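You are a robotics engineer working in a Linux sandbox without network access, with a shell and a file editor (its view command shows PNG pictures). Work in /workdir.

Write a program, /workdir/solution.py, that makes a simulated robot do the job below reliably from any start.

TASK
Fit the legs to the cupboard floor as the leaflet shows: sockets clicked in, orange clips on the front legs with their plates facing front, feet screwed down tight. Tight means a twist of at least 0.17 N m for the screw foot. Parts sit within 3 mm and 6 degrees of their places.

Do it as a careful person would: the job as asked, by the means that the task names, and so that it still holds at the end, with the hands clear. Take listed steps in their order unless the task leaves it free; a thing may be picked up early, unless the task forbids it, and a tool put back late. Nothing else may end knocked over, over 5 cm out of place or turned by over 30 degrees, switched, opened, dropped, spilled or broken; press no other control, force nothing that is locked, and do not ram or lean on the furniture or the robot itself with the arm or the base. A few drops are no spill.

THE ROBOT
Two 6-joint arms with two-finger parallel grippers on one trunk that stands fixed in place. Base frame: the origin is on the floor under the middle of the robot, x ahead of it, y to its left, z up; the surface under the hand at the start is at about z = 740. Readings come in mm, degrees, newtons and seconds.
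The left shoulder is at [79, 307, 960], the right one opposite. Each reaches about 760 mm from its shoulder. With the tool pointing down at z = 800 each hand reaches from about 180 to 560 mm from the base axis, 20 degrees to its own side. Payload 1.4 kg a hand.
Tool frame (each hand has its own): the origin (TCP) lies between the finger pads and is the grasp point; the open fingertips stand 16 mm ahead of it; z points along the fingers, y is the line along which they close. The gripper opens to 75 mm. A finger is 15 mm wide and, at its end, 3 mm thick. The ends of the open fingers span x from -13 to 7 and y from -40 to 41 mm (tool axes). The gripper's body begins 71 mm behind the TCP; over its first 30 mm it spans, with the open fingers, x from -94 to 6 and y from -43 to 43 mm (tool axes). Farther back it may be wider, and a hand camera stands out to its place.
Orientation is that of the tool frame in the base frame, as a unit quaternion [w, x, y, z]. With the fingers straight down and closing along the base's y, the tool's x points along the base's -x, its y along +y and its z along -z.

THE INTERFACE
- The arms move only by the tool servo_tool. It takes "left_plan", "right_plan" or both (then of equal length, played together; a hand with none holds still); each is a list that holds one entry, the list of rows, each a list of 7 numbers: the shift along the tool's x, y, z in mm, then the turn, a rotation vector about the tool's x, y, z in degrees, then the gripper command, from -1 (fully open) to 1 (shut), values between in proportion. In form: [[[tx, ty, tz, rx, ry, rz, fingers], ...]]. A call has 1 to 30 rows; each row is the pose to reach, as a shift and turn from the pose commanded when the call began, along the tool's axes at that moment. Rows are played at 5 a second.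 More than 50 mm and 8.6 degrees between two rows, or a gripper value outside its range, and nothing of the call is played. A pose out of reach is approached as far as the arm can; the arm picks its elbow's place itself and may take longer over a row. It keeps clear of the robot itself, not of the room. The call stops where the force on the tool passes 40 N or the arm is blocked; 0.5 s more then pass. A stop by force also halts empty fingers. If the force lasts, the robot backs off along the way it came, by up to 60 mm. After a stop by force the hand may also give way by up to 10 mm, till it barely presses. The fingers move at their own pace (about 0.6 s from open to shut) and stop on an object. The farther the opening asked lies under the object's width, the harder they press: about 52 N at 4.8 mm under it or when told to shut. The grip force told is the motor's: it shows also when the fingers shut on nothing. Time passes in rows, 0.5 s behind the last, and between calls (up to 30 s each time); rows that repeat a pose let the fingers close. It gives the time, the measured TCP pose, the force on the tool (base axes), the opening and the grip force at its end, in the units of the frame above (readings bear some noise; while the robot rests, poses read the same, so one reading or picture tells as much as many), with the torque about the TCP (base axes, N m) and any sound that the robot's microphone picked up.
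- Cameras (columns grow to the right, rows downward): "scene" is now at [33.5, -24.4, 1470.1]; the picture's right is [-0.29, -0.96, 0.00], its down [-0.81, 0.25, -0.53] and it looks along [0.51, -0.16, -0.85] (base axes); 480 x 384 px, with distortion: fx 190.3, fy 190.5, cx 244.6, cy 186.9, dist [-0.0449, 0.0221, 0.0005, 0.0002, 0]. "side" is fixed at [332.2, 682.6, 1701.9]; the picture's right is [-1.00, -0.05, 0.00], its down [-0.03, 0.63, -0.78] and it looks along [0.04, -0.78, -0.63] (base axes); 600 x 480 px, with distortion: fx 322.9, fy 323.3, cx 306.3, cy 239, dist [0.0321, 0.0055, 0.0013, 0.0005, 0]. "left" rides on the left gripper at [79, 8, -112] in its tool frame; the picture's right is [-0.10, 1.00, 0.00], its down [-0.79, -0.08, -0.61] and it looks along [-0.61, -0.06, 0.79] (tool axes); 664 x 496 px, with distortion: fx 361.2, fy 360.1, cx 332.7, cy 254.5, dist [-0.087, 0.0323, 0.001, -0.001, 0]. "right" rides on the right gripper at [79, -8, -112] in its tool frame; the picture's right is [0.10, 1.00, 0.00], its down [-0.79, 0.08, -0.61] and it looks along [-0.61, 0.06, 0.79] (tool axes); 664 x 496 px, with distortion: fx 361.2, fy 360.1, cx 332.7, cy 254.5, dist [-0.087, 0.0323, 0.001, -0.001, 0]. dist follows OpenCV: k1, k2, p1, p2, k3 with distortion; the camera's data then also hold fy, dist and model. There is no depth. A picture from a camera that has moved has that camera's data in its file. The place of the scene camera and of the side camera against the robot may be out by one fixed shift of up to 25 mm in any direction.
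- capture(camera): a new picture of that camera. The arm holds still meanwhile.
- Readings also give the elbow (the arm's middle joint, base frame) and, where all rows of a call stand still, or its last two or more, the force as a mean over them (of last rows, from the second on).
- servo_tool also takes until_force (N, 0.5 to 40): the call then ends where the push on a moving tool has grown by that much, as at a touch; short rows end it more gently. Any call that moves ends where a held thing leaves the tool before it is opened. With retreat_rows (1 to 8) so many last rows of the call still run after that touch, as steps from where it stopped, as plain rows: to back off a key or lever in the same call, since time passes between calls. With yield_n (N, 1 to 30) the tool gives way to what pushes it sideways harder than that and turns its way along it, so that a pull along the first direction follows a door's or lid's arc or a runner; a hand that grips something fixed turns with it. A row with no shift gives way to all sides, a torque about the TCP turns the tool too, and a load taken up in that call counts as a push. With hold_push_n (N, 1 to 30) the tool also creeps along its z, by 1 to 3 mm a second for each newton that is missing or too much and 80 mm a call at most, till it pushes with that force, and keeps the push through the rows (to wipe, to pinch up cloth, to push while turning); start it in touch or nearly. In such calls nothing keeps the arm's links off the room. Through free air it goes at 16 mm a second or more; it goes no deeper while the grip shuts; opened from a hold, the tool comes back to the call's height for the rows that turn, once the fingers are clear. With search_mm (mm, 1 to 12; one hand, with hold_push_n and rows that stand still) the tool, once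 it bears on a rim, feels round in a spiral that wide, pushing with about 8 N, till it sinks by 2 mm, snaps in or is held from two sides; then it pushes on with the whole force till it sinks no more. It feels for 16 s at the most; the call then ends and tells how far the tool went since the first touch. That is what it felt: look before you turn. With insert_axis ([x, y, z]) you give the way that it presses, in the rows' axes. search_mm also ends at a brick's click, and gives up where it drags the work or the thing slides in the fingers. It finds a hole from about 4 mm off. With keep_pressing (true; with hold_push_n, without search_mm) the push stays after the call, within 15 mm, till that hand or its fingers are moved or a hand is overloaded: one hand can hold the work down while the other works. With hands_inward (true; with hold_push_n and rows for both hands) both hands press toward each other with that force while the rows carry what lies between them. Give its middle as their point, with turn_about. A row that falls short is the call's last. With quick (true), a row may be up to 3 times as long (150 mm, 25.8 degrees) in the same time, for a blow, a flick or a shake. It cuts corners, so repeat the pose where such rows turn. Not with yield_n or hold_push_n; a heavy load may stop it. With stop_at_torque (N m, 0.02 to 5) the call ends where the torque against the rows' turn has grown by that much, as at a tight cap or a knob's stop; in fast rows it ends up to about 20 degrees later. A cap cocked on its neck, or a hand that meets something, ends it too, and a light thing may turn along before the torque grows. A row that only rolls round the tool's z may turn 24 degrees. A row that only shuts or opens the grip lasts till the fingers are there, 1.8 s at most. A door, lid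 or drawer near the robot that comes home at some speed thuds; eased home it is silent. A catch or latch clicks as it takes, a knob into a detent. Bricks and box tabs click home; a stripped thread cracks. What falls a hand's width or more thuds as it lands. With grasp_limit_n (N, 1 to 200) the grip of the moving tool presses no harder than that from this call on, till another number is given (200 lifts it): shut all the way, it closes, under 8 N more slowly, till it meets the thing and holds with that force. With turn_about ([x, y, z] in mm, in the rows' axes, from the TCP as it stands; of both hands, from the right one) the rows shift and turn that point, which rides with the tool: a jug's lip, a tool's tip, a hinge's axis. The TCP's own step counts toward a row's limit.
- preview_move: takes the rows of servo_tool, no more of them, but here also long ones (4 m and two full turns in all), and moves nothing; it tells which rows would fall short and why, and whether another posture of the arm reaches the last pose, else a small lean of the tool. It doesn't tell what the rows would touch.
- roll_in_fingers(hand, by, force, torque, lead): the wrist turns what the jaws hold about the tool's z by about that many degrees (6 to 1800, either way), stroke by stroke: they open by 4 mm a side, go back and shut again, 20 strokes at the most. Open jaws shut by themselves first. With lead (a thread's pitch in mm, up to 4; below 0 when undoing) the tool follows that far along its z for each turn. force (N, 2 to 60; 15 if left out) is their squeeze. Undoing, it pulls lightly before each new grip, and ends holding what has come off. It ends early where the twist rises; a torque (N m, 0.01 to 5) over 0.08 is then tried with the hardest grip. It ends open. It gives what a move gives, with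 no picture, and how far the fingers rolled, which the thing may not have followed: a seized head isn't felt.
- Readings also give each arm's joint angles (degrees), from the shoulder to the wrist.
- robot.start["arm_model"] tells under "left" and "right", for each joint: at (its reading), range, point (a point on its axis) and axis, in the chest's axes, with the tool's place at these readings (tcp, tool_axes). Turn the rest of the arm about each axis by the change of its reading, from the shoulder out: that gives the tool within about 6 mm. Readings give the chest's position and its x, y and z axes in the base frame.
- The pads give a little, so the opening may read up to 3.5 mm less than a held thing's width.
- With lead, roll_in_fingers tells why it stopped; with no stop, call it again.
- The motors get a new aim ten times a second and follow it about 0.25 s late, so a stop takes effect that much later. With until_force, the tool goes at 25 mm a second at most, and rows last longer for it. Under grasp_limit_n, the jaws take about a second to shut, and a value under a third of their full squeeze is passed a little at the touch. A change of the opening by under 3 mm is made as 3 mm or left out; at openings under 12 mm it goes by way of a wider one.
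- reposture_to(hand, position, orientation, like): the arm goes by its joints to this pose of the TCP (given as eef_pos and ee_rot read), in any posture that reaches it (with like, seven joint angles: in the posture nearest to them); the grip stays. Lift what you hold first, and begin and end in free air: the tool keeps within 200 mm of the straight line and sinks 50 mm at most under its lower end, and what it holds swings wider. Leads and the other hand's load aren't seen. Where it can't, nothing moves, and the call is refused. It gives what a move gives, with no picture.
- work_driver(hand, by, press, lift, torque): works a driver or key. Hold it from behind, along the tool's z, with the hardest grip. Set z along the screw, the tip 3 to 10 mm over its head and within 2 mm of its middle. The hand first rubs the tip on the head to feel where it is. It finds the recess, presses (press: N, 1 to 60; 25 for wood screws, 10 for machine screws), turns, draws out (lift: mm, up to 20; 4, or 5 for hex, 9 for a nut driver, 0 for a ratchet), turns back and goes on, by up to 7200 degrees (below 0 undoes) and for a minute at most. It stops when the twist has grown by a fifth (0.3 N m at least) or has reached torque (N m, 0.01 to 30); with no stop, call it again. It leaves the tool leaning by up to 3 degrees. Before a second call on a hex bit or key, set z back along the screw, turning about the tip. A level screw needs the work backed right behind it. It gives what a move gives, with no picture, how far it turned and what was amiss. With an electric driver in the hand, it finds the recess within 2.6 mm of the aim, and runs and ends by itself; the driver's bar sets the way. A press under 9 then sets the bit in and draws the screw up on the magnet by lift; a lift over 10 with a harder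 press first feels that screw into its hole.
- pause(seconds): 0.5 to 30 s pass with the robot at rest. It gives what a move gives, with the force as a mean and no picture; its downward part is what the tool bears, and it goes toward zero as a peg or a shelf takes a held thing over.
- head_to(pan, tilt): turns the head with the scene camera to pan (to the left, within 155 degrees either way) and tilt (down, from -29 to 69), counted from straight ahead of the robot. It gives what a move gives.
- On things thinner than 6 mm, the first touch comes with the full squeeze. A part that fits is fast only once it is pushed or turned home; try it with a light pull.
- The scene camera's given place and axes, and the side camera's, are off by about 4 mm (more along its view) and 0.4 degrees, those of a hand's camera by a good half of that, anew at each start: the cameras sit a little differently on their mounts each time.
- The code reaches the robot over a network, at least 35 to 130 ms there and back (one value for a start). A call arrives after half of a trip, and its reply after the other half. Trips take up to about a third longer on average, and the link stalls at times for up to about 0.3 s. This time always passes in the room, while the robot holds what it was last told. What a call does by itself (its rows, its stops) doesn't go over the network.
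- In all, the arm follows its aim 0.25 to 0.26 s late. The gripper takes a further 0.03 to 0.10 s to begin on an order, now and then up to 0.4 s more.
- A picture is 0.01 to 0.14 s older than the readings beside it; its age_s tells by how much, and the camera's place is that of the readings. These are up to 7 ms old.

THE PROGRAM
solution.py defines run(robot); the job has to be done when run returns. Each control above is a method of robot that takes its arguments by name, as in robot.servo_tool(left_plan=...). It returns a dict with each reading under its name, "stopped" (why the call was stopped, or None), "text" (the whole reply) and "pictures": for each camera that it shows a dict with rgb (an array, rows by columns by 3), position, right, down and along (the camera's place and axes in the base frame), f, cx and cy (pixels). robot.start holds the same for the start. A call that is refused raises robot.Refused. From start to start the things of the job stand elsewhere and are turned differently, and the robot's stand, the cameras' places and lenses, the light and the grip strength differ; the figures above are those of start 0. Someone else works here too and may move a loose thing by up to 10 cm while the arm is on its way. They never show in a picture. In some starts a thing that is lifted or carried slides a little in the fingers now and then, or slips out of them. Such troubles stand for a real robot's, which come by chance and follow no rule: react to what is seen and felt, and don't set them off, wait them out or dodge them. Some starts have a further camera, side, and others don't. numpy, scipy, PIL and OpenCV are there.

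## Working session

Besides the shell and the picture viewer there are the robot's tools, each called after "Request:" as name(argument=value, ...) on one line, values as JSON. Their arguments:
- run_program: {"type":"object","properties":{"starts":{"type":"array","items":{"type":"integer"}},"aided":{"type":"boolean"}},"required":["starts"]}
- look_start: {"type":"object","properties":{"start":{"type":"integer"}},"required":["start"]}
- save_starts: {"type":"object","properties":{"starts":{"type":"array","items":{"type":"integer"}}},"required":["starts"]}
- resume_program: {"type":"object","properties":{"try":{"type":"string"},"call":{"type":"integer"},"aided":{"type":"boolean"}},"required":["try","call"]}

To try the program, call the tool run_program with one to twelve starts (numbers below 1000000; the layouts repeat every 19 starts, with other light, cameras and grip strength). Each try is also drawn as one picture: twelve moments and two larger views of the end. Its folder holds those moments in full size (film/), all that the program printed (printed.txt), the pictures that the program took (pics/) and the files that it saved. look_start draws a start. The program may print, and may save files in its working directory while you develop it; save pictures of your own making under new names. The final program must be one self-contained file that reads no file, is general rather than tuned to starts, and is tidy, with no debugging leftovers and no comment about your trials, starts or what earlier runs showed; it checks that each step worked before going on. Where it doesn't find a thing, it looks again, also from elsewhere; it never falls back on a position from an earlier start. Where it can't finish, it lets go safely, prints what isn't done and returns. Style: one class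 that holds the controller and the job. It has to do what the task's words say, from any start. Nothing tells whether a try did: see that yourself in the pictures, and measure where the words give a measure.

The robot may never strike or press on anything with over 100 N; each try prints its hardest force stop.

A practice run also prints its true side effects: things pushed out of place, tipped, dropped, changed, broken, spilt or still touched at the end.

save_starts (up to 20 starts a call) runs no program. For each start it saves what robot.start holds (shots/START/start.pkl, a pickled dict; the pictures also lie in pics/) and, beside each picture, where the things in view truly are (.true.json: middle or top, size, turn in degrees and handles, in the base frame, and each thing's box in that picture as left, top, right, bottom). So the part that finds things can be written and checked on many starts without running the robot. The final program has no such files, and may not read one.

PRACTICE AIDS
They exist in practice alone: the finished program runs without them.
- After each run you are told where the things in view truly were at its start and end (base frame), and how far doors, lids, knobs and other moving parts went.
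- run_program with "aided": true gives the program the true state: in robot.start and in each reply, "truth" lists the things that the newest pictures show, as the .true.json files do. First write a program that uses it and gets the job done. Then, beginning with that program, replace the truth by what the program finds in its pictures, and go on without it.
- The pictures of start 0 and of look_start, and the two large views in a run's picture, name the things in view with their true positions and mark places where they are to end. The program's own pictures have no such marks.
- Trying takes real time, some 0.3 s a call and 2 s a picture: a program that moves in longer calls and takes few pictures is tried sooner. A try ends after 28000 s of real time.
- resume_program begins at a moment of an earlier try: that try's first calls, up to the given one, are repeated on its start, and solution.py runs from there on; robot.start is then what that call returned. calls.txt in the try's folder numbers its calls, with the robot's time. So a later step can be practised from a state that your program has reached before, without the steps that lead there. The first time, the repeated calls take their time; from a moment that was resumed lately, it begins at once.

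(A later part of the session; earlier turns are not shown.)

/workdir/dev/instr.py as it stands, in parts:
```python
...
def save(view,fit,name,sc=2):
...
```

Request:
run_program(starts=[412,413,414,415,416,417,418,419,420,421,422,423], aided=false)

```text
start 412: the program ran to its end; ended at 1157 s after 750 calls; force stops 0; side effects: none; picture: runs/047_start412/film.png
truly, at the start (base frame, mm): cupboard floor middle [429.0, -76.0, 749.0], turned -92.0 degrees; cabinet leg middle [230.0, -224.0, 786.0], turned -139.0 degrees; cabinet leg middle [235.0, -157.0, 786.0], turned -72.0 degrees; cabinet leg middle [356.0, -287.0, 786.0], turned -94.0 degrees; cabinet leg middle [527.0, -314.0, 786.0], turned -83.0 degrees; plinth clip middle [270.0, -315.0, 748.0], turned -56.0 degrees; plinth clip middle [422.0, -295.0, 748.0], turned -127.0 degrees; leg socket middle [244.0, 159.0, 757.0], turned -42.0 degrees; screw foot middle [252.0, 251.0, 756.0], turned -167.0 degrees; leg socket middle [350.0, 171.0, 757.0], turned -100.0 degrees; screw foot middle [362.0, 263.0, 756.0], turned -168.0 degrees; leg socket middle [443.0, 153.0, 757.0], turned -84.0 degrees; screw foot middle [550.0, 260.0, 756.0], turned -58.0 degrees; leg socket middle [528.0, 154.0, 757.0], turned -62.0 degrees; screw foot middle [442.0, 262.0, 756.0], turned 62.0 degrees; star knob middle [336.0, 440.0, 832.0], turned -90.0 degrees
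truly, at the end (base frame, mm): cupboard floor middle [429.0, -76.0, 749.0], turned -92.0 degrees; cabinet leg middle [350.0, -179.0, 809.0], turned -94.0 degrees; cabinet leg middle [357.0, 31.0, 809.0], turned -94.0 degrees; cabinet leg middle [510.0, -184.0, 809.0], turned -93.0 degrees; cabinet leg middle [517.0, 25.0, 809.0], turned -94.0 degrees; plinth clip middle [342.0, -178.0, 807.0], turned -93.0 degrees; plinth clip middle [350.0, 32.0, 807.0], turned -92.0 degrees; leg socket middle [350.0, -179.0, 765.0], turned 88.0 degrees; screw foot middle [357.0, 31.0, 848.0], turned -6.0 degrees; leg socket middle [510.0, -184.0, 765.0], turned 178.0 degrees; screw foot middle [510.0, -184.0, 848.0], turned 146.0 degrees; leg socket middle [517.0, 25.0, 765.0], turned -92.0 degrees; screw foot middle [350.0, -179.0, 848.0], turned -111.0 degrees; leg socket middle [357.0, 31.0, 765.0], turned -92.0 degrees; screw foot middle [517.0, 25.0, 848.0], turned 38.0 degrees; star knob middle [336.0, 440.0, 832.0], turned -90.0 degrees
All legs are fitted.

start 413: the program ran to its end; ended at 1353 s after 877 calls; force stops 0; side effects: none; picture: runs/047_start413/film.png
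truly, at the start (base frame, mm): cupboard floor middle [367.0, -9.0, 749.0], turned -84.0 degrees; cabinet leg middle [181.0, -178.0, 786.0], turned -83.0 degrees; cabinet leg middle [241.0, -216.0, 786.0], turned -69.0 degrees; cabinet leg middle [315.0, -214.0, 786.0], turned -75.0 degrees; cabinet leg middle [482.0, -262.0, 786.0], turned -92.0 degrees; plinth clip middle [223.0, -317.0, 748.0], turned -73.0 degrees; plinth clip middle [406.0, -241.0, 748.0], turned -148.0 degrees; leg socket middle [215.0, 198.0, 757.0], turned -96.0 degrees; screw foot middle [209.0, 304.0, 756.0], turned -163.0 degrees; leg socket middle [296.0, 211.0, 757.0], turned -98.0 degrees; screw foot middle [295.0, 302.0, 756.0], turned -78.0 degrees; leg socket middle [389.0, 242.0, 757.0], turned -94.0 degrees; screw foot middle [394.0, 318.0, 756.0], turned 96.0 degrees; leg socket middle [491.0, 207.0, 757.0], turned -74.0 degrees; screw foot middle [609.0, 253.0, 756.0], turned 85.0 degrees; cupboard legs leaflet middle [675.0, -84.0, 873.0], turned -97.0 degrees
truly, at the end (base frame, mm): cupboard floor middle [368.0, -9.0, 749.0], turned -84.0 degrees; cabinet leg middle [463.0, -104.0, 809.0], turned 5.0 degrees; cabinet leg middle [304.0, -122.0, 809.0], turned 5.0 degrees; cabinet leg middle [281.0, 87.0, 809.0], turned 5.0 degrees; cabinet leg middle [440.0, 105.0, 809.0], turned -83.0 degrees; plinth clip middle [297.0, -123.0, 807.0], turned -84.0 degrees; plinth clip middle [273.0, 86.0, 807.0], turned -84.0 degrees; leg socket middle [281.0, 87.0, 765.0], turned -174.0 degrees; screw foot middle [281.0, 87.0, 848.0], turned -100.0 degrees; leg socket middle [463.0, -104.0, 766.0], turned -84.0 degrees; screw foot middle [304.0, -122.0, 848.0], turned -57.0 degrees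; leg socket middle [304.0, -122.0, 766.0], turned -174.0 degrees; screw foot middle [440.0, 105.0, 848.0], turned 71.0 degrees; leg socket middle [440.0, 105.0, 765.0], turned -84.0 degrees; screw foot middle [463.0, -104.0, 848.0], turned 43.0 degrees; star knob middle [286.0, 490.0, 832.0], turned -90.0 degrees
Trying again: a socket is not where it was.
All legs are fitted.

start 414: the program ran to its end; ended at 1165 s after 778 calls; force stops 0; side effects: none; picture: runs/047_start414/film.png
truly, at the start (base frame, mm): cupboard floor middle [420.0, -8.0, 749.0], turned -89.0 degrees; cabinet leg middle [293.0, -226.0, 786.0], turned -106.0 degrees; cabinet leg middle [356.0, -213.0, 786.0], turned -117.0 degrees; cabinet leg middle [448.0, -223.0, 786.0], turned -72.0 degrees; cabinet leg middle [508.0, -196.0, 786.0], turned -94.0 degrees; plinth clip middle [346.0, -317.0, 748.0], turned -63.0 degrees; plinth clip middle [515.0, -291.0, 748.0], turned -119.0 degrees; leg socket middle [257.0, 215.0, 757.0], turned -69.0 degrees; screw foot middle [265.0, 321.0, 756.0], turned -16.0 degrees; leg socket middle [349.0, 208.0, 757.0], turned -97.0 degrees; screw foot middle [348.0, 294.0, 756.0], turned 147.0 degrees; leg socket middle [440.0, 223.0, 757.0], turned 114.0 degrees; screw foot middle [498.0, 309.0, 756.0], turned -77.0 degrees; leg socket middle [607.0, 189.0, 757.0], turned -47.0 degrees; screw foot middle [635.0, 307.0, 756.0], turned 165.0 degrees; star knob middle [336.0, 490.0, 832.0], turned -90.0 degrees
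truly, at the end (base frame, mm): cupboard floor middle [420.0, -9.0, 749.0], turned -89.0 degrees; cabinet leg middle [347.0, -116.0, 809.0], turned 0.0 degrees; cabinet leg middle [342.0, 95.0, 809.0], turned -90.0 degrees; cabinet leg middle [507.0, -112.0, 809.0], turned -89.0 degrees; cabinet leg middle [502.0, 98.0, 809.0], turned -90.0 degrees; plinth clip middle [340.0, -116.0, 807.0], turned -88.0 degrees; plinth clip middle [335.0, 94.0, 807.0], turned -87.0 degrees; leg socket middle [342.0, 94.0, 765.0], turned 1.0 degrees; screw foot middle [502.0, 98.0, 848.0], turned -134.0 degrees; leg socket middle [507.0, -112.0, 766.0], turned -179.0 degrees; screw foot middle [342.0, 95.0, 848.0], turned 110.0 degrees; leg socket middle [502.0, 98.0, 765.0], turned 91.0 degrees; screw foot middle [347.0, -116.0, 848.0], turned -137.0 degrees; leg socket middle [347.0, -115.0, 765.0], turned -89.0 degrees; screw foot middle [507.0, -112.0, 848.0], turned 126.0 degrees; star knob middle [336.0, 490.0, 832.0], turned -90.0 degrees
All legs are fitted.

start 415: the program ran to its end; ended at 1295 s after 838 calls; force stops 0; side effects: none; picture: runs/047_start415/film.png
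truly, at the start (base frame, mm): cupboard floor middle [480.0, 24.0, 749.0], turned -93.0 degrees; cabinet leg middle [346.0, -190.0, 786.0], turned -81.0 degrees; cabinet leg middle [456.0, -179.0, 786.0], turned -87.0 degrees; cabinet leg middle [540.0, -172.0, 786.0], turned -75.0 degrees; cabinet leg middle [605.0, -210.0, 786.0], turned -100.0 degrees; plinth clip middle [435.0, -263.0, 748.0], turned -55.0 degrees; plinth clip middle [541.0, -241.0, 748.0], turned -111.0 degrees; leg socket middle [354.0, 229.0, 757.0], turned -96.0 degrees; screw foot middle [334.0, 321.0, 756.0], turned -86.0 degrees; leg socket middle [457.0, 245.0, 757.0], turned 171.0 degrees; screw foot middle [365.0, 387.0, 756.0], turned 31.0 degrees; leg socket middle [539.0, 227.0, 757.0], turned -94.0 degrees; screw foot middle [532.0, 363.0, 756.0], turned 13.0 degrees; leg socket middle [658.0, 257.0, 757.0], turned -50.0 degrees; screw foot middle [637.0, 354.0, 756.0], turned -131.0 degrees; star knob middle [436.0, 540.0, 832.0], turned -90.0 degrees
truly, at the end (base frame, mm): cupboard floor middle [478.0, 24.0, 749.0], turned -93.0 degrees; cabinet leg middle [568.0, 124.0, 809.0], turned -3.0 degrees; cabinet leg middle [397.0, -77.0, 809.0], turned -94.0 degrees; cabinet leg middle [408.0, 133.0, 809.0], turned -4.0 degrees; cabinet leg middle [557.0, -85.0, 809.0], turned -94.0 degrees; plinth clip middle [390.0, -77.0, 807.0], turned -93.0 degrees; plinth clip middle [401.0, 133.0, 807.0], turned -92.0 degrees; leg socket middle [557.0, -86.0, 766.0], turned 177.0 degrees; screw foot middle [408.0, 133.0, 848.0], turned -122.0 degrees; leg socket middle [397.0, -77.0, 765.0], turned 87.0 degrees; screw foot middle [568.0, 124.0, 848.0], turned -74.0 degrees; leg socket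 middle [408.0, 133.0, 765.0], turned 177.0 degrees; screw foot middle [397.0, -77.0, 848.0], turned -61.0 degrees; leg socket middle [568.0, 124.0, 765.0], turned -93.0 degrees; screw foot middle [557.0, -85.0, 848.0], turned -180.0 degrees; star knob middle [436.0, 540.0, 832.0], turned -90.0 degrees
Trying again: a socket is not where it was.
All legs are fitted.

start 416: the program ran to its end; ended at 1159 s after 738 calls; force stops 0; side effects: none; picture: runs/047_start416/film.png
truly, at the start (base frame, mm): cupboard floor middle [319.0, -8.0, 749.0], turned -85.0 degrees; cabinet leg middle [233.0, -224.0, 786.0], turned -92.0 degrees; cabinet leg middle [297.0, -211.0, 786.0], turned -76.0 degrees; cabinet leg middle [406.0, -207.0, 786.0], turned -77.0 degrees; cabinet leg middle [502.0, -150.0, 786.0], turned -69.0 degrees; plinth clip middle [274.0, -319.0, 748.0], turned -67.0 degrees; plinth clip middle [388.0, -302.0, 748.0], turned -147.0 degrees; leg socket middle [215.0, 198.0, 757.0], turned -96.0 degrees; screw foot middle [244.0, 289.0, 756.0], turned 130.0 degrees; leg socket middle [313.0, 203.0, 757.0], turned -89.0 degrees; screw foot middle [379.0, 306.0, 756.0], turned 178.0 degrees; leg socket middle [386.0, 202.0, 757.0], turned -89.0 degrees; screw foot middle [584.0, 209.0, 756.0], turned -117.0 degrees; leg socket middle [468.0, 213.0, 757.0], turned -22.0 degrees; screw foot middle [593.0, 350.0, 756.0], turned -127.0 degrees; star knob middle [286.0, 490.0, 832.0], turned -90.0 degrees
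truly, at the end (base frame, mm): cupboard floor middle [319.0, -8.0, 749.0], turned -85.0 degrees; cabinet leg middle [252.0, -119.0, 809.0], turned 3.0 degrees; cabinet leg middle [235.0, 90.0, 809.0], turned -87.0 degrees; cabinet leg middle [412.0, -106.0, 809.0], turned -86.0 degrees; cabinet leg middle [395.0, 103.0, 809.0], turned 3.0 degrees; plinth clip middle [245.0, -120.0, 807.0], turned -85.0 degrees; plinth clip middle [227.0, 90.0, 807.0], turned -87.0 degrees; leg socket middle [235.0, 90.0, 765.0], turned -85.0 degrees; screw foot middle [235.0, 90.0, 848.0], turned 145.0 degrees; leg socket middle [395.0, 103.0, 765.0], turned -85.0 degrees; leg socket middle [252.0, -119.0, 765.0], turned -175.0 degrees; leg socket middle [412.0, -106.0, 766.0], turned -85.0 degrees; screw foot middle [412.0, -106.0, 848.0], turned -178.0 degrees; star knob middle [286.0, 490.0, 832.0], turned -90.0 degrees; bridge bar middle [311.0, 490.0, 816.0], turned -90.0 degrees; edgebander leaflet middle [589.0, 660.0, 873.0], turned -90.0 degrees
All legs are fitted.

start 417: the program ran to its end; ended at 1192 s after 780 calls; force stops 0; side effects: none; picture: runs/047_start417/film.png
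truly, at the start (base frame, mm): cupboard floor middle [487.0, -20.0, 749.0], turned -88.0 degrees; cabinet leg middle [359.0, -214.0, 786.0], turned -85.0 degrees; cabinet leg middle [460.0, -218.0, 786.0], turned -91.0 degrees; cabinet leg middle [541.0, -221.0, 786.0], turned -78.0 degrees; cabinet leg middle [603.0, -216.0, 786.0], turned -50.0 degrees; plinth clip middle [348.0, -292.0, 748.0], turned -40.0 degrees; plinth clip middle [601.0, -296.0, 748.0], turned -123.0 degrees; leg socket middle [340.0, 224.0, 757.0], turned -108.0 degrees; screw foot middle [359.0, 312.0, 756.0], turned 20.0 degrees; leg socket middle [430.0, 199.0, 757.0], turned -91.0 degrees; screw foot middle [448.0, 272.0, 756.0], turned -93.0 degrees; leg socket middle [506.0, 197.0, 757.0], turned -90.0 degrees; screw foot middle [509.0, 345.0, 756.0], turned -97.0 degrees; leg socket middle [601.0, 184.0, 757.0], turned -177.0 degrees; screw foot middle [598.0, 289.0, 756.0], turned -67.0 degrees; star knob middle [436.0, 490.0, 832.0], turned -90.0 degrees
truly, at the end (base frame, mm): cupboard floor middle [488.0, -20.0, 749.0], turned -89.0 degrees; cabinet leg middle [570.0, 87.0, 809.0], turned -89.0 degrees; cabinet leg middle [415.0, -126.0, 809.0], turned -90.0 degrees; cabinet leg middle [575.0, -123.0, 809.0], turned -90.0 degrees; cabinet leg middle [410.0, 83.0, 809.0], turned 0.0 degrees; plinth clip middle [407.0, -127.0, 807.0], turned -87.0 degrees; plinth clip middle [402.0, 83.0, 807.0], turned -89.0 degrees; leg socket middle [575.0, -123.0, 765.0], turned -179.0 degrees; screw foot middle [575.0, -123.0, 848.0], turned -15.0 degrees; leg socket middle [410.0, 83.0, 765.0], turned -89.0 degrees; screw foot middle [415.0, -126.0, 848.0], turned -141.0 degrees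; leg socket middle [415.0, -126.0, 765.0], turned -89.0 degrees; screw foot middle [410.0, 83.0, 848.0], turned -89.0 degrees; leg socket middle [570.0, 87.0, 766.0], turned -179.0 degrees; screw foot middle [570.0, 87.0, 848.0], turned -85.0 degrees; star knob middle [436.0, 490.0, 832.0], turned -90.0 degrees
All legs are fitted.

start 418: the program ran to its end; ended at 1270 s after 801 calls; force stops 0; side effects: none; picture: runs/047_start418/film.png
truly, at the start (base frame, mm): cupboard floor middle [453.0, -126.0, 749.0], turned -9.0 degrees; cabinet leg middle [295.0, -362.0, 786.0], turned -77.0 degrees; cabinet leg middle [411.0, -320.0, 786.0], turned -78.0 degrees; cabinet leg middle [485.0, -320.0, 786.0], turned -76.0 degrees; cabinet leg middle [559.0, -349.0, 786.0], turned -68.0 degrees; plinth clip middle [363.0, -406.0, 748.0], turned -86.0 degrees; plinth clip middle [442.0, -418.0, 748.0], turned -133.0 degrees; leg socket middle [326.0, 128.0, 757.0], turned -91.0 degrees; screw foot middle [544.0, 156.0, 756.0], turned 21.0 degrees; leg socket middle [401.0, 74.0, 757.0], turned -102.0 degrees; screw foot middle [437.0, 151.0, 756.0], turned 74.0 degrees; leg socket middle [486.0, 73.0, 757.0], turned -76.0 degrees; screw foot middle [692.0, 97.0, 756.0], turned 54.0 degrees; leg socket middle [579.0, 76.0, 757.0], turned -97.0 degrees; screw foot middle [517.0, 264.0, 756.0], turned 35.0 degrees; star knob middle [386.0, 390.0, 832.0], turned -90.0 degrees
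truly, at the end (base frame, mm): cupboard floor middle [454.0, -126.0, 749.0], turned -9.0 degrees; cabinet leg middle [338.0, -183.0, 809.0], turned -11.0 degrees; cabinet leg middle [363.0, -25.0, 809.0], turned -10.0 degrees; cabinet leg middle [545.0, -217.0, 809.0], turned -101.0 degrees; cabinet leg middle [571.0, -59.0, 809.0], turned -10.0 degrees; plinth clip middle [336.0, -191.0, 807.0], turned -9.0 degrees; plinth clip middle [543.0, -225.0, 807.0], turned -12.0 degrees; leg socket middle [545.0, -217.0, 765.0], turned -99.0 degrees; screw foot middle [338.0, -183.0, 848.0], turned -24.0 degrees; leg socket middle [571.0, -60.0, 766.0], turned -99.0 degrees; screw foot middle [545.0, -217.0, 848.0], turned 36.0 degrees; leg socket middle [364.0, -25.0, 766.0], turned -99.0 degrees; screw foot middle [571.0, -59.0, 848.0], turned 36.0 degrees; leg socket middle [338.0, -183.0, 765.0], turned -99.0 degrees; screw foot middle [363.0, -25.0, 848.0], turned -6.0 degrees; star knob middle [386.0, 390.0, 832.0], turned -90.0 degrees
All legs are fitted.

start 419: the program ran to its end; ended at 1081 s after 711 calls; force stops 0; side effects: none; picture: runs/047_start419/film.png
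truly, at the start (base frame, mm): cupboard floor middle [356.0, 87.0, 749.0], turned -13.0 degrees; cabinet leg middle [193.0, -142.0, 786.0], turned -55.0 degrees; cabinet leg middle [278.0, -112.0, 786.0], turned -102.0 degrees; cabinet leg middle [362.0, -107.0, 786.0], turned -84.0 degrees; cabinet leg middle [486.0, -165.0, 786.0], turned -70.0 degrees; plinth clip middle [278.0, -182.0, 748.0], turned -81.0 degrees; plinth clip middle [399.0, -176.0, 748.0], turned -146.0 degrees; leg socket middle [224.0, 316.0, 757.0], turned -90.0 degrees; screw foot middle [229.0, 395.0, 756.0], turned -164.0 degrees; leg socket middle [308.0, 291.0, 757.0], turned -97.0 degrees; screw foot middle [442.0, 402.0, 756.0], turned -98.0 degrees; leg socket middle [397.0, 289.0, 757.0], turned -90.0 degrees; screw foot middle [339.0, 394.0, 756.0], turned 139.0 degrees; leg socket middle [528.0, 309.0, 757.0], turned -89.0 degrees; screw foot middle [584.0, 397.0, 756.0], turned 105.0 degrees; star knob middle [286.0, 590.0, 832.0], turned -90.0 degrees
truly, at the end (base frame, mm): cupboard floor middle [356.0, 88.0, 749.0], turned -13.0 degrees; cabinet leg middle [237.0, 37.0, 809.0], turned -104.0 degrees; cabinet leg middle [477.0, 148.0, 809.0], turned -14.0 degrees; cabinet leg middle [443.0, -9.0, 809.0], turned -104.0 degrees; cabinet leg middle [272.0, 193.0, 809.0], turned -14.0 degrees; plinth clip middle [236.0, 29.0, 807.0], turned -11.0 degrees; plinth clip middle [441.0, -16.0, 807.0], turned -15.0 degrees; leg socket middle [237.0, 37.0, 765.0], turned -103.0 degrees; screw foot middle [272.0, 193.0, 848.0], turned -106.0 degrees; leg socket middle [272.0, 193.0, 765.0], turned 167.0 degrees; screw foot middle [477.0, 148.0, 848.0], turned -138.0 degrees;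 leg socket middle [442.0, -9.0, 765.0], turned -103.0 degrees; screw foot middle [237.0, 37.0, 848.0], turned 69.0 degrees; leg socket middle [477.0, 147.0, 766.0], turned -103.0 degrees; screw foot middle [443.0, -9.0, 848.0], turned 60.0 degrees; star knob middle [286.0, 590.0, 832.0], turned -90.0 degrees
All legs are fitted.

start 420: the program ran to its end; ended at 1259 s after 776 calls; force stops 0; side effects: none; picture: runs/047_start420/film.png
truly, at the start (base frame, mm): cupboard floor middle [327.0, -108.0, 749.0], turned -86.0 degrees; cabinet leg middle [204.0, -326.0, 786.0], turned -94.0 degrees; cabinet leg middle [337.0, -324.0, 786.0], turned -78.0 degrees; cabinet leg middle [405.0, -312.0, 786.0], turned 31.0 degrees; cabinet leg middle [514.0, -268.0, 786.0], turned -52.0 degrees; plinth clip middle [241.0, -412.0, 748.0], turned -72.0 degrees; plinth clip middle [419.0, -399.0, 748.0], turned -140.0 degrees; leg socket middle [214.0, 133.0, 757.0], turned -88.0 degrees; screw foot middle [210.0, 216.0, 756.0], turned 87.0 degrees; leg socket middle [309.0, 101.0, 757.0], turned -106.0 degrees; screw foot middle [333.0, 216.0, 756.0], turned -79.0 degrees; leg socket middle [384.0, 125.0, 757.0], turned -91.0 degrees; screw foot middle [606.0, 156.0, 756.0], turned 102.0 degrees; leg socket middle [494.0, 135.0, 757.0], turned -56.0 degrees; screw foot middle [436.0, 277.0, 756.0], turned 55.0 degrees; star knob middle [286.0, 390.0, 832.0], turned -90.0 degrees
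truly, at the end (base frame, mm): cupboard floor middle [328.0, -108.0, 749.0], turned -86.0 degrees; cabinet leg middle [259.0, -218.0, 809.0], turned 2.0 degrees; cabinet leg middle [419.0, -207.0, 809.0], turned -88.0 degrees; cabinet leg middle [404.0, 3.0, 809.0], turned 92.0 degrees; cabinet leg middle [245.0, -8.0, 809.0], turned 3.0 degrees; plinth clip middle [252.0, -218.0, 807.0], turned -89.0 degrees; plinth clip middle [237.0, -9.0, 807.0], turned -86.0 degrees; leg socket middle [245.0, -8.0, 765.0], turned -86.0 degrees; screw foot middle [245.0, -8.0, 848.0], turned 149.0 degrees; leg socket middle [419.0, -207.0, 766.0], turned -176.0 degrees; screw foot middle [419.0, -206.0, 848.0], turned -129.0 degrees; leg socket middle [405.0, 3.0, 765.0], turned -86.0 degrees; screw foot middle [259.0, -218.0, 848.0], turned 49.0 degrees; leg socket middle [259.0, -218.0, 765.0], turned -86.0 degrees; screw foot middle [404.0, 3.0, 848.0], turned 21.0 degrees; star knob middle [286.0, 390.0, 832.0], turned -90.0 degrees
Trying again: a socket slipped out of the fingers.
All legs are fitted.

start 421: the program ran to its end; ended at 1145 s after 742 calls; force stops 0; side effects: none; picture: runs/047_start421/film.png
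truly, at the start (base frame, mm): cupboard floor middle [356.0, -118.0, 749.0], turned -88.0 degrees; cabinet leg middle [278.0, -317.0, 786.0], turned -101.0 degrees; cabinet leg middle [356.0, -321.0, 786.0], turned -92.0 degrees; cabinet leg middle [439.0, -315.0, 786.0], turned -87.0 degrees; cabinet leg middle [525.0, -363.0, 786.0], turned -49.0 degrees; plinth clip middle [281.0, -388.0, 748.0], turned -82.0 degrees; plinth clip middle [378.0, -391.0, 748.0], turned -147.0 degrees; leg socket middle [252.0, 112.0, 757.0], turned -97.0 degrees; screw foot middle [351.0, 196.0, 756.0], turned -6.0 degrees; leg socket middle [364.0, 97.0, 757.0], turned 176.0 degrees; screw foot middle [264.0, 209.0, 756.0], turned 8.0 degrees; leg socket middle [441.0, 94.0, 757.0], turned -83.0 degrees; screw foot middle [680.0, 139.0, 756.0], turned 111.0 degrees; leg socket middle [518.0, 128.0, 757.0], turned -80.0 degrees; screw foot middle [522.0, 211.0, 756.0], turned 112.0 degrees; star knob middle [336.0, 390.0, 832.0], turned -90.0 degrees
truly, at the end (base frame, mm): cupboard floor middle [357.0, -119.0, 749.0], turned -88.0 degrees; cabinet leg middle [285.0, -226.0, 809.0], turned -88.0 degrees; cabinet leg middle [278.0, -16.0, 809.0], turned 0.0 degrees; cabinet leg middle [445.0, -221.0, 809.0], turned -89.0 degrees; cabinet leg middle [438.0, -11.0, 809.0], turned 0.0 degrees; plinth clip middle [277.0, -226.0, 807.0], turned -87.0 degrees; plinth clip middle [270.0, -17.0, 807.0], turned -88.0 degrees; leg socket middle [285.0, -226.0, 766.0], turned 2.0 degrees; screw foot middle [278.0, -16.0, 848.0], turned -45.0 degrees; leg socket middle [445.0, -221.0, 766.0], turned 92.0 degrees; screw foot middle [445.0, -221.0, 848.0], turned -72.0 degrees; leg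 socket middle [278.0, -16.0, 765.0], turned -88.0 degrees; screw foot middle [285.0, -226.0, 848.0], turned 87.0 degrees; leg socket middle [438.0, -11.0, 766.0], turned -88.0 degrees; screw foot middle [438.0, -11.0, 848.0], turned 78.0 degrees; star knob middle [336.0, 390.0, 832.0], turned -90.0 degrees
All legs are fitted.

start 422: the program ran to its end; ended at 1169 s after 794 calls; force stops 0; side effects: none; picture: runs/047_start422/film.png
truly, at the start (base frame, mm): cupboard floor middle [346.0, 35.0, 749.0], turned -90.0 degrees; cabinet leg middle [227.0, -155.0, 786.0], turned -74.0 degrees; cabinet leg middle [292.0, -184.0, 786.0], turned -89.0 degrees; cabinet leg middle [407.0, -154.0, 786.0], turned -75.0 degrees; cabinet leg middle [480.0, -190.0, 786.0], turned -9.0 degrees; plinth clip middle [279.0, -252.0, 748.0], turned -51.0 degrees; plinth clip middle [394.0, -245.0, 748.0], turned -136.0 degrees; leg socket middle [208.0, 260.0, 757.0], turned -102.0 degrees; screw foot middle [181.0, 341.0, 756.0], turned 106.0 degrees; leg socket middle [294.0, 257.0, 757.0], turned -78.0 degrees; screw foot middle [350.0, 386.0, 756.0], turned 51.0 degrees; leg socket middle [382.0, 298.0, 757.0], turned -101.0 degrees; screw foot middle [563.0, 321.0, 756.0], turned 3.0 degrees; leg socket middle [491.0, 238.0, 757.0], turned 24.0 degrees; screw foot middle [467.0, 439.0, 756.0], turned -134.0 degrees; cupboard legs leaflet middle [677.0, -53.0, 873.0], turned -85.0 degrees
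truly, at the end (base frame, mm): cupboard floor middle [346.0, 35.0, 749.0], turned -90.0 degrees; cabinet leg middle [270.0, -70.0, 809.0], turned -1.0 degrees; cabinet leg middle [431.0, 140.0, 809.0], turned -91.0 degrees; cabinet leg middle [271.0, 140.0, 809.0], turned -1.0 degrees; cabinet leg middle [430.0, -70.0, 809.0], turned -1.0 degrees; plinth clip middle [263.0, -69.0, 807.0], turned -91.0 degrees; plinth clip middle [263.0, 140.0, 807.0], turned -90.0 degrees; leg socket middle [271.0, 140.0, 765.0], turned -90.0 degrees; screw foot middle [271.0, 140.0, 848.0], turned -173.0 degrees; leg socket middle [431.0, 140.0, 766.0], turned 0.0 degrees; screw foot middle [431.0, 140.0, 848.0], turned -66.0 degrees; leg socket middle [270.0, -70.0, 765.0], turned 180.0 degrees; screw foot middle [430.0, -70.0, 848.0], turned -40.0 degrees; leg socket middle [430.0, -70.0, 766.0], turned 0.0 degrees; screw foot middle [270.0, -70.0, 848.0], turned 153.0 degrees; star knob middle [286.0, 540.0, 832.0], turned -90.0 degrees
All legs are fitted.

start 423: the program ran to its end; ended at 1369 s after 835 calls; force stops 0; side effects: none; picture: runs/047_start423/film.png
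truly, at the start (base frame, mm): cupboard floor middle [345.0, -15.0, 749.0], turned -90.0 degrees; cabinet leg middle [202.0, -270.0, 786.0], turned -68.0 degrees; cabinet leg middle [269.0, -206.0, 786.0], turned -83.0 degrees; cabinet leg middle [396.0, -210.0, 786.0], turned -80.0 degrees; cabinet leg middle [497.0, -207.0, 786.0], turned -45.0 degrees; plinth clip middle [299.0, -294.0, 748.0], turned -80.0 degrees; plinth clip middle [489.0, -302.0, 748.0], turned -122.0 degrees; leg socket middle [221.0, 217.0, 757.0], turned -166.0 degrees; screw foot middle [200.0, 301.0, 756.0], turned 140.0 degrees; leg socket middle [311.0, 233.0, 757.0], turned -92.0 degrees; screw foot middle [458.0, 382.0, 756.0], turned -25.0 degrees; leg socket middle [387.0, 214.0, 757.0], turned -110.0 degrees; screw foot middle [360.0, 317.0, 756.0], turned 136.0 degrees; leg socket middle [473.0, 245.0, 757.0], turned -79.0 degrees; screw foot middle [621.0, 296.0, 756.0], turned -51.0 degrees; cupboard legs leaflet middle [639.0, -70.0, 873.0], turned -89.0 degrees
truly, at the end (base frame, mm): cupboard floor middle [346.0, -15.0, 749.0], turned -90.0 degrees; cabinet leg middle [270.0, -120.0, 809.0], turned 179.0 degrees; cabinet leg middle [431.0, 90.0, 809.0], turned -1.0 degrees; cabinet leg middle [271.0, 90.0, 809.0], turned 88.0 degrees; cabinet leg middle [430.0, -120.0, 809.0], turned -1.0 degrees; plinth clip middle [263.0, -120.0, 807.0], turned -90.0 degrees; plinth clip middle [262.0, 90.0, 807.0], turned -90.0 degrees; leg socket middle [271.0, 90.0, 765.0], turned 90.0 degrees; screw foot middle [271.0, 90.0, 848.0], turned -148.0 degrees; leg socket middle [431.0, 90.0, 765.0], turned -90.0 degrees; screw foot middle [270.0, -120.0, 848.0], turned -101.0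 degrees; leg socket middle [270.0, -120.0, 765.0], turned 180.0 degrees; screw foot middle [431.0, 90.0, 848.0], turned 144.0 degrees; leg socket middle [430.0, -120.0, 766.0], turned -90.0 degrees; screw foot middle [430.0, -120.0, 848.0], turned -94.0 degrees; star knob middle [286.0, 490.0, 832.0], turned -90.0 degrees
Trying again: a socket is not where it was.
Trying again: a leg slipped out of the fingers.
All legs are fitted.
```

View /workdir/runs/047_start416/film.png

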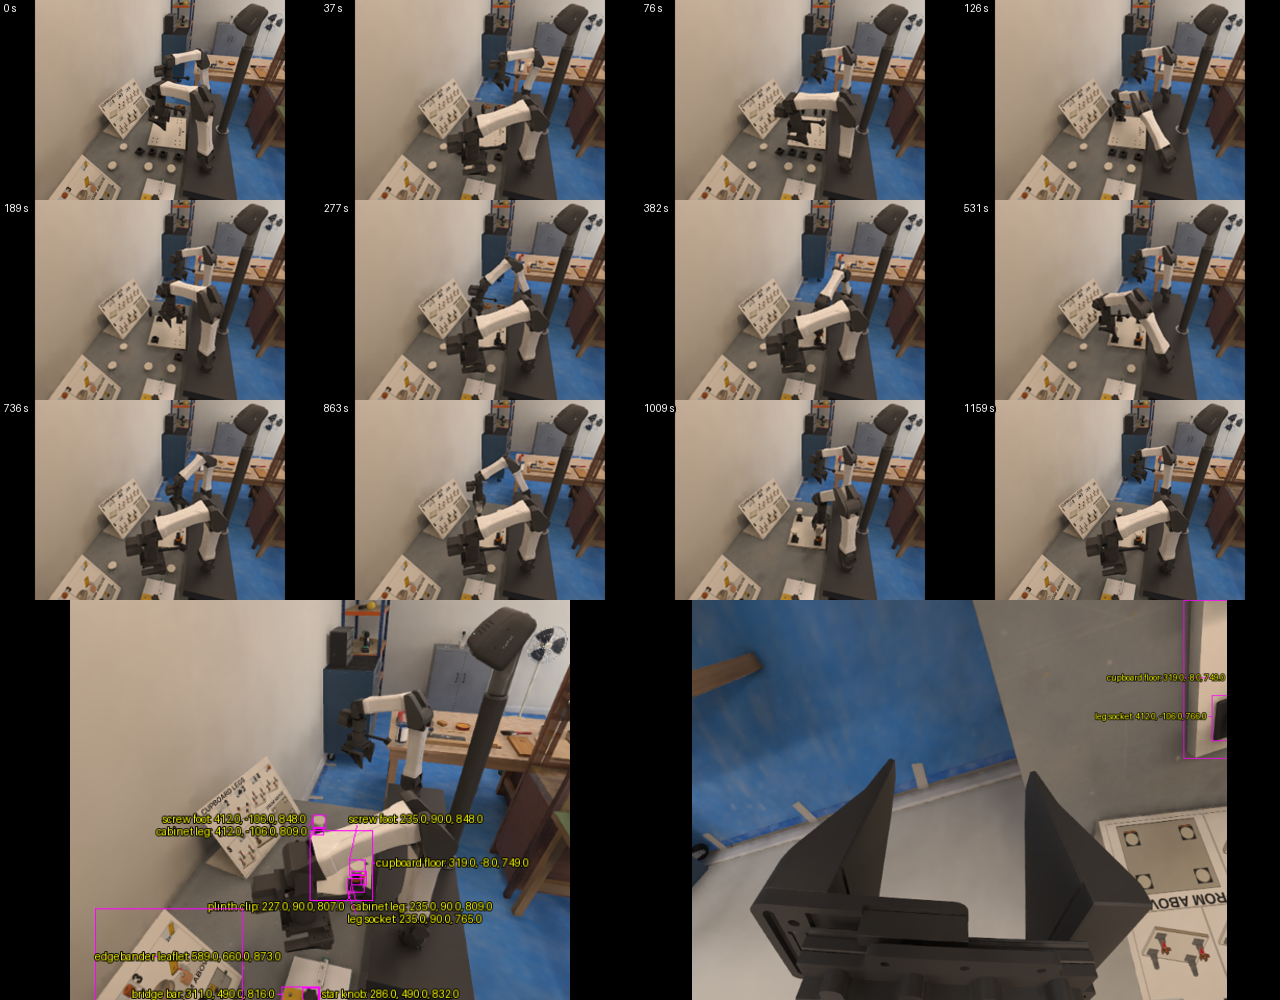

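```bash
cd /workdir && ls runs/047_start416 runs/047_start416/film && tail -5 runs/047_start416/calls.txt | cut -c1-300; for s in 412 413 414 415 416 417 418 419 420 421 422 423; do echo "== $s"; cat runs/047_start$s/printed.txt | tail -5; done; cmp solution.py dev/candidate5.py && echo same
```

```text
runs/047_start416:
calls.txt
film
film.png
pics
printed.txt
solution.py

runs/047_start416/film:
00_0s.png
01_37s.png
02_76s.png
03_126s.png
04_189s.png
05_277s.png
06_382s.png
07_531s.png
08_736s.png
09_863s.png
10_1009s.png
11_1159s.png
734 1151.1 s capture
735 1154.2 s servo_tool
736 1154.3 s capture
737 1155.7 s servo_tool
738 1159.0 s servo_tool
== 412
All legs are fitted.
== 413
Trying again: a socket is not where it was.
All legs are fitted.
== 414
All legs are fitted.
== 415
Trying again: a socket is not where it was.
All legs are fitted.
== 416
All legs are fitted.
== 417
All legs are fitted.
== 418
All legs are fitted.
== 419
All legs are fitted.
== 420
Trying again: a socket slipped out of the fingers.
All legs are fitted.
== 421
All legs are fitted.
== 422
All legs are fitted.
== 423
Trying again: a socket is not where it was.
Trying again: a leg slipped out of the fingers.
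All legs are fitted.
same
```

```bash
cd /workdir && ls runs/047_start416/pics | tail -24; ls runs/047_start416/pics | wc -l; sed -n 1,40p dev/sn.py
```

```text
719_left.json
719_left.png
726_left.json
726_left.png
733_left.json
733_left.png
741_left.json
741_left.png
749_left.json
749_left.png
756_left.json
756_left.png
764_left.json
764_left.png
771_left.json
771_left.png
779_left.json
779_left.png
787_left.json
787_left.png
790_right.json
790_right.png
792_right.json
792_right.png
300
# reads the snapshots of a try
exec(open('/workdir/dev/off.py').read())
TRUE={'socket':'leg socket','leg':'cabinet leg','clip':'plinth clip','foot':'screw foot','floor':'cupboard floor'}
class Snaps:
    def __init__(s,run,st):
        s.d=rundir(run,st); s.R={}; f=open(s.d+'/snaps.pkl','rb')
        while True:
            try: r=pickle.load(f)
            except EOFError: break
            s.R[r['n']]=r
        s.files=sorted((p for p in glob.glob(s.d+'/pics/*.png') if int(os.path.basename(p).split('_')[0])>0),key=lambda p:int(os.path.basename(p).split('_')[0]))
    def fitter(s,n,when='before'):
        f=LegFitter.__new__(LegFitter); f.__dict__.update(pickle.loads(s.R[n][when])); f.truth=s.R[n]['truth']
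        
        if 'leaflet' in f.__dict__: f.leaflets=[] if f.leaflet is None else [f.leaflet]; f.jig=None
        f.__dict__.setdefault('setbacks',0); f.__dict__.setdefault('tried',[])
        for p in f.parts:
            if not hasattr(p,'kind'): p.kind=KINDS[p.name]
        return f
    def at(s,n,when='before'):
        r=s.R[n]; f=s.fitter(n,when); rgb=np.array(Image.open(s.files[n-1]).convert('RGB'))
        v=make_view(dict(rgb=rgb,**r['cam'])); v.rgb=rgb.astype(np.float32); v.hand,v.joints,v.opening=r['hand'],r['joints'],r['opening']
        v.ground_height=f.ground_height; f.aim(v); return f,v
def true(f,name,near):
    L=[x for x in f.truth or [] if x['name']==TRUE[name]]
    return min(L,key=lambda x:np.linalg.norm(np.array(x['centre'])-near)) if L else None
```

```bash
cd /workdir && python3 - <<'PY'
from PIL import Image
import glob,os
d='runs/047_start416/pics/'
fs=sorted(glob.glob(d+'*.png'),key=lambda p:int(os.path.basename(p).split('_')[0]))[-4:]
print(fs)
W,H=664,496
m=Image.new('RGB',(2*W,2*H))
for i,f in enumerate(fs): m.paste(Image.open(f).convert('RGB'),((i%2)*W,(i//2)*H))
m.save('tmp/end416.png')
PY
```

```text
['runs/047_start416/pics/779_left.png', 'runs/047_start416/pics/787_left.png', 'runs/047_start416/pics/790_right.png', 'runs/047_start416/pics/792_right.png']
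```

View /workdir/tmp/end416.png

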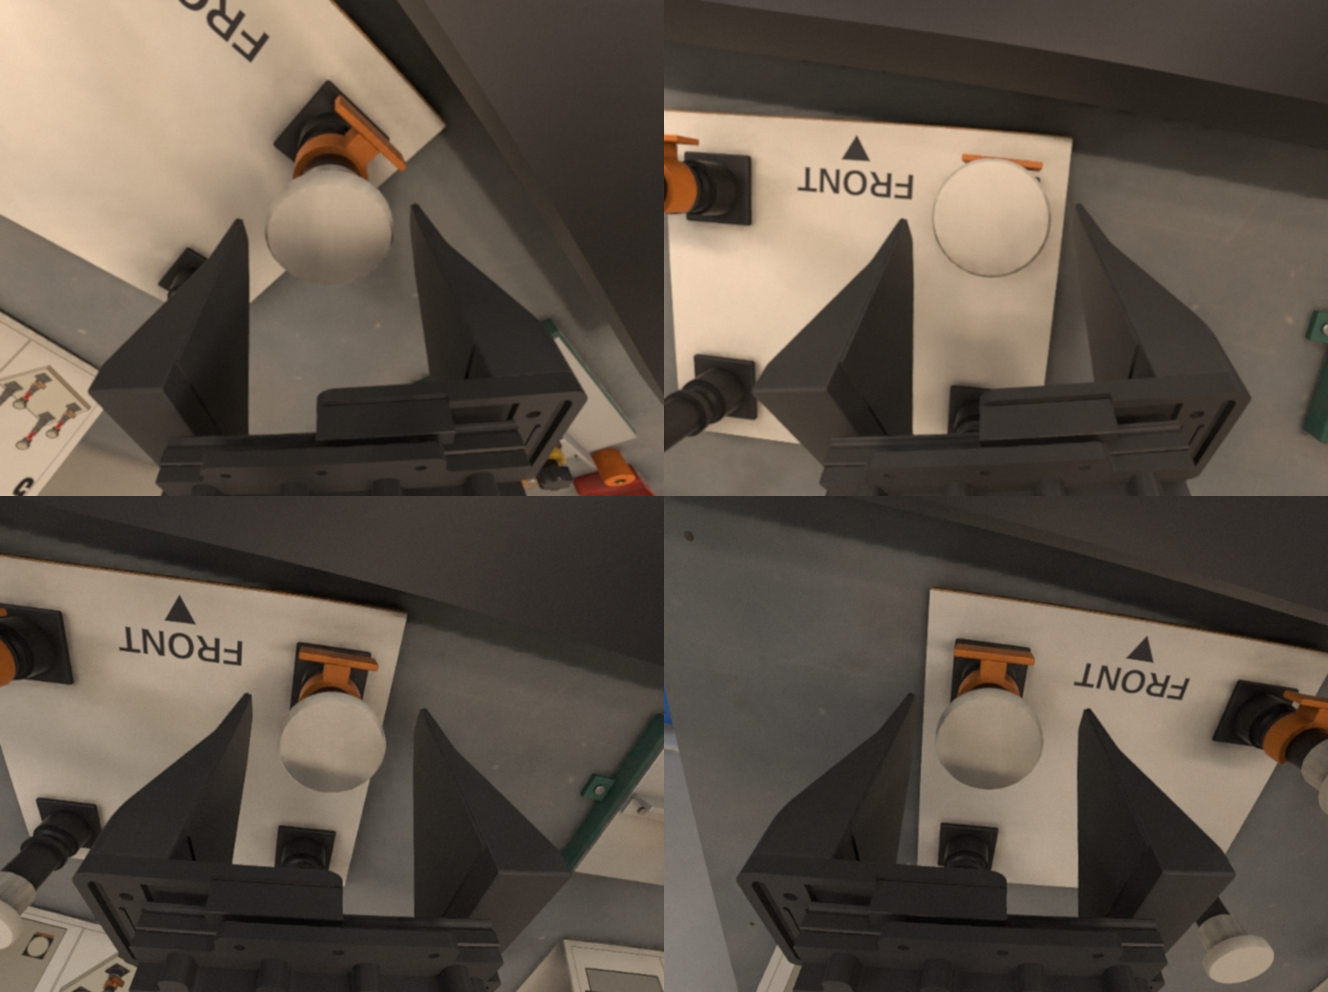

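```bash
cd /workdir && cat > solution.py <<'EOF'
def run(robot):
    seen = {}
    for pan, tilt in ((0, 60), (-15, 65), (15, 65)):
        robot.head_to(pan=pan, tilt=tilt)
        for thing in robot.capture(camera="scene").get("truth") or []:
            if "foot" in thing["name"] or "clip" in thing["name"]:
                seen[str([round(v) for v in thing["centre"]])] = thing["name"]
    for place, name in seen.items():
        print(name, place)
EOF
```

```text
(no output)
```

Request:
resume_program(try="047_start416", call=738, aided=true)

```text
start 416: the program crashed; ended at 1159 s after 1 calls; force stops 0; side effects: none; picture: runs/048_start416/film.png
truly, at the start (base frame, mm): cupboard floor middle [319.0, -8.0, 749.0], turned -85.0 degrees; cabinet leg middle [233.0, -224.0, 786.0], turned -92.0 degrees; cabinet leg middle [297.0, -211.0, 786.0], turned -76.0 degrees; cabinet leg middle [406.0, -207.0, 786.0], turned -77.0 degrees; cabinet leg middle [502.0, -150.0, 786.0], turned -69.0 degrees; plinth clip middle [274.0, -319.0, 748.0], turned -67.0 degrees; plinth clip middle [388.0, -302.0, 748.0], turned -147.0 degrees; leg socket middle [215.0, 198.0, 757.0], turned -96.0 degrees; screw foot middle [244.0, 289.0, 756.0], turned 130.0 degrees; leg socket middle [313.0, 203.0, 757.0], turned -89.0 degrees; screw foot middle [379.0, 306.0, 756.0], turned 178.0 degrees; leg socket middle [386.0, 202.0, 757.0], turned -89.0 degrees; screw foot middle [584.0, 209.0, 756.0], turned -117.0 degrees; leg socket middle [468.0, 213.0, 757.0], turned -22.0 degrees; screw foot middle [593.0, 350.0, 756.0], turned -127.0 degrees; star knob middle [286.0, 490.0, 832.0], turned -90.0 degrees
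truly, at the end (base frame, mm): cupboard floor middle [319.0, -8.0, 749.0], turned -85.0 degrees; cabinet leg middle [235.0, 90.0, 809.0], turned -87.0 degrees; cabinet leg middle [412.0, -106.0, 809.0], turned -86.0 degrees; cabinet leg middle [395.0, 103.0, 809.0], turned 3.0 degrees; plinth clip middle [227.0, 90.0, 807.0], turned -87.0 degrees; leg socket middle [235.0, 90.0, 765.0], turned -85.0 degrees; screw foot middle [235.0, 90.0, 848.0], turned 145.0 degrees; leg socket middle [395.0, 103.0, 765.0], turned -85.0 degrees; screw foot middle [395.0, 103.0, 848.0], turned 145.0 degrees; leg socket middle [252.0, -119.0, 765.0], turned -175.0 degrees; screw foot middle [252.0, -119.0, 848.0], turned -170.0 degrees; leg socket middle [412.0, -106.0, 766.0], turned -85.0 degrees; screw foot middle [412.0, -106.0, 848.0], turned -178.0 degrees; star knob middle [286.0, 490.0, 832.0], turned -90.0 degrees; bridge bar middle [311.0, 490.0, 816.0], turned -90.0 degrees; edgebander leaflet middle [589.0, 660.0, 873.0], turned -90.0 degrees
Traceback (most recent call last):
  File "solution.py", line 4, in run
    robot.head_to(pan=pan, tilt=tilt)
    ~~~~~~~~~~~~~^^^^^^^^^^^^^^^^^^^^
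Refused: no such method
```

```bash
cd /workdir && cp dev/candidate5.py solution.py && cmp solution.py runs/047_start416/solution.py && echo "restored: identical to the program of run 047" && python3 -m py_compile solution.py
```

```text
restored: identical to the program of run 047
```

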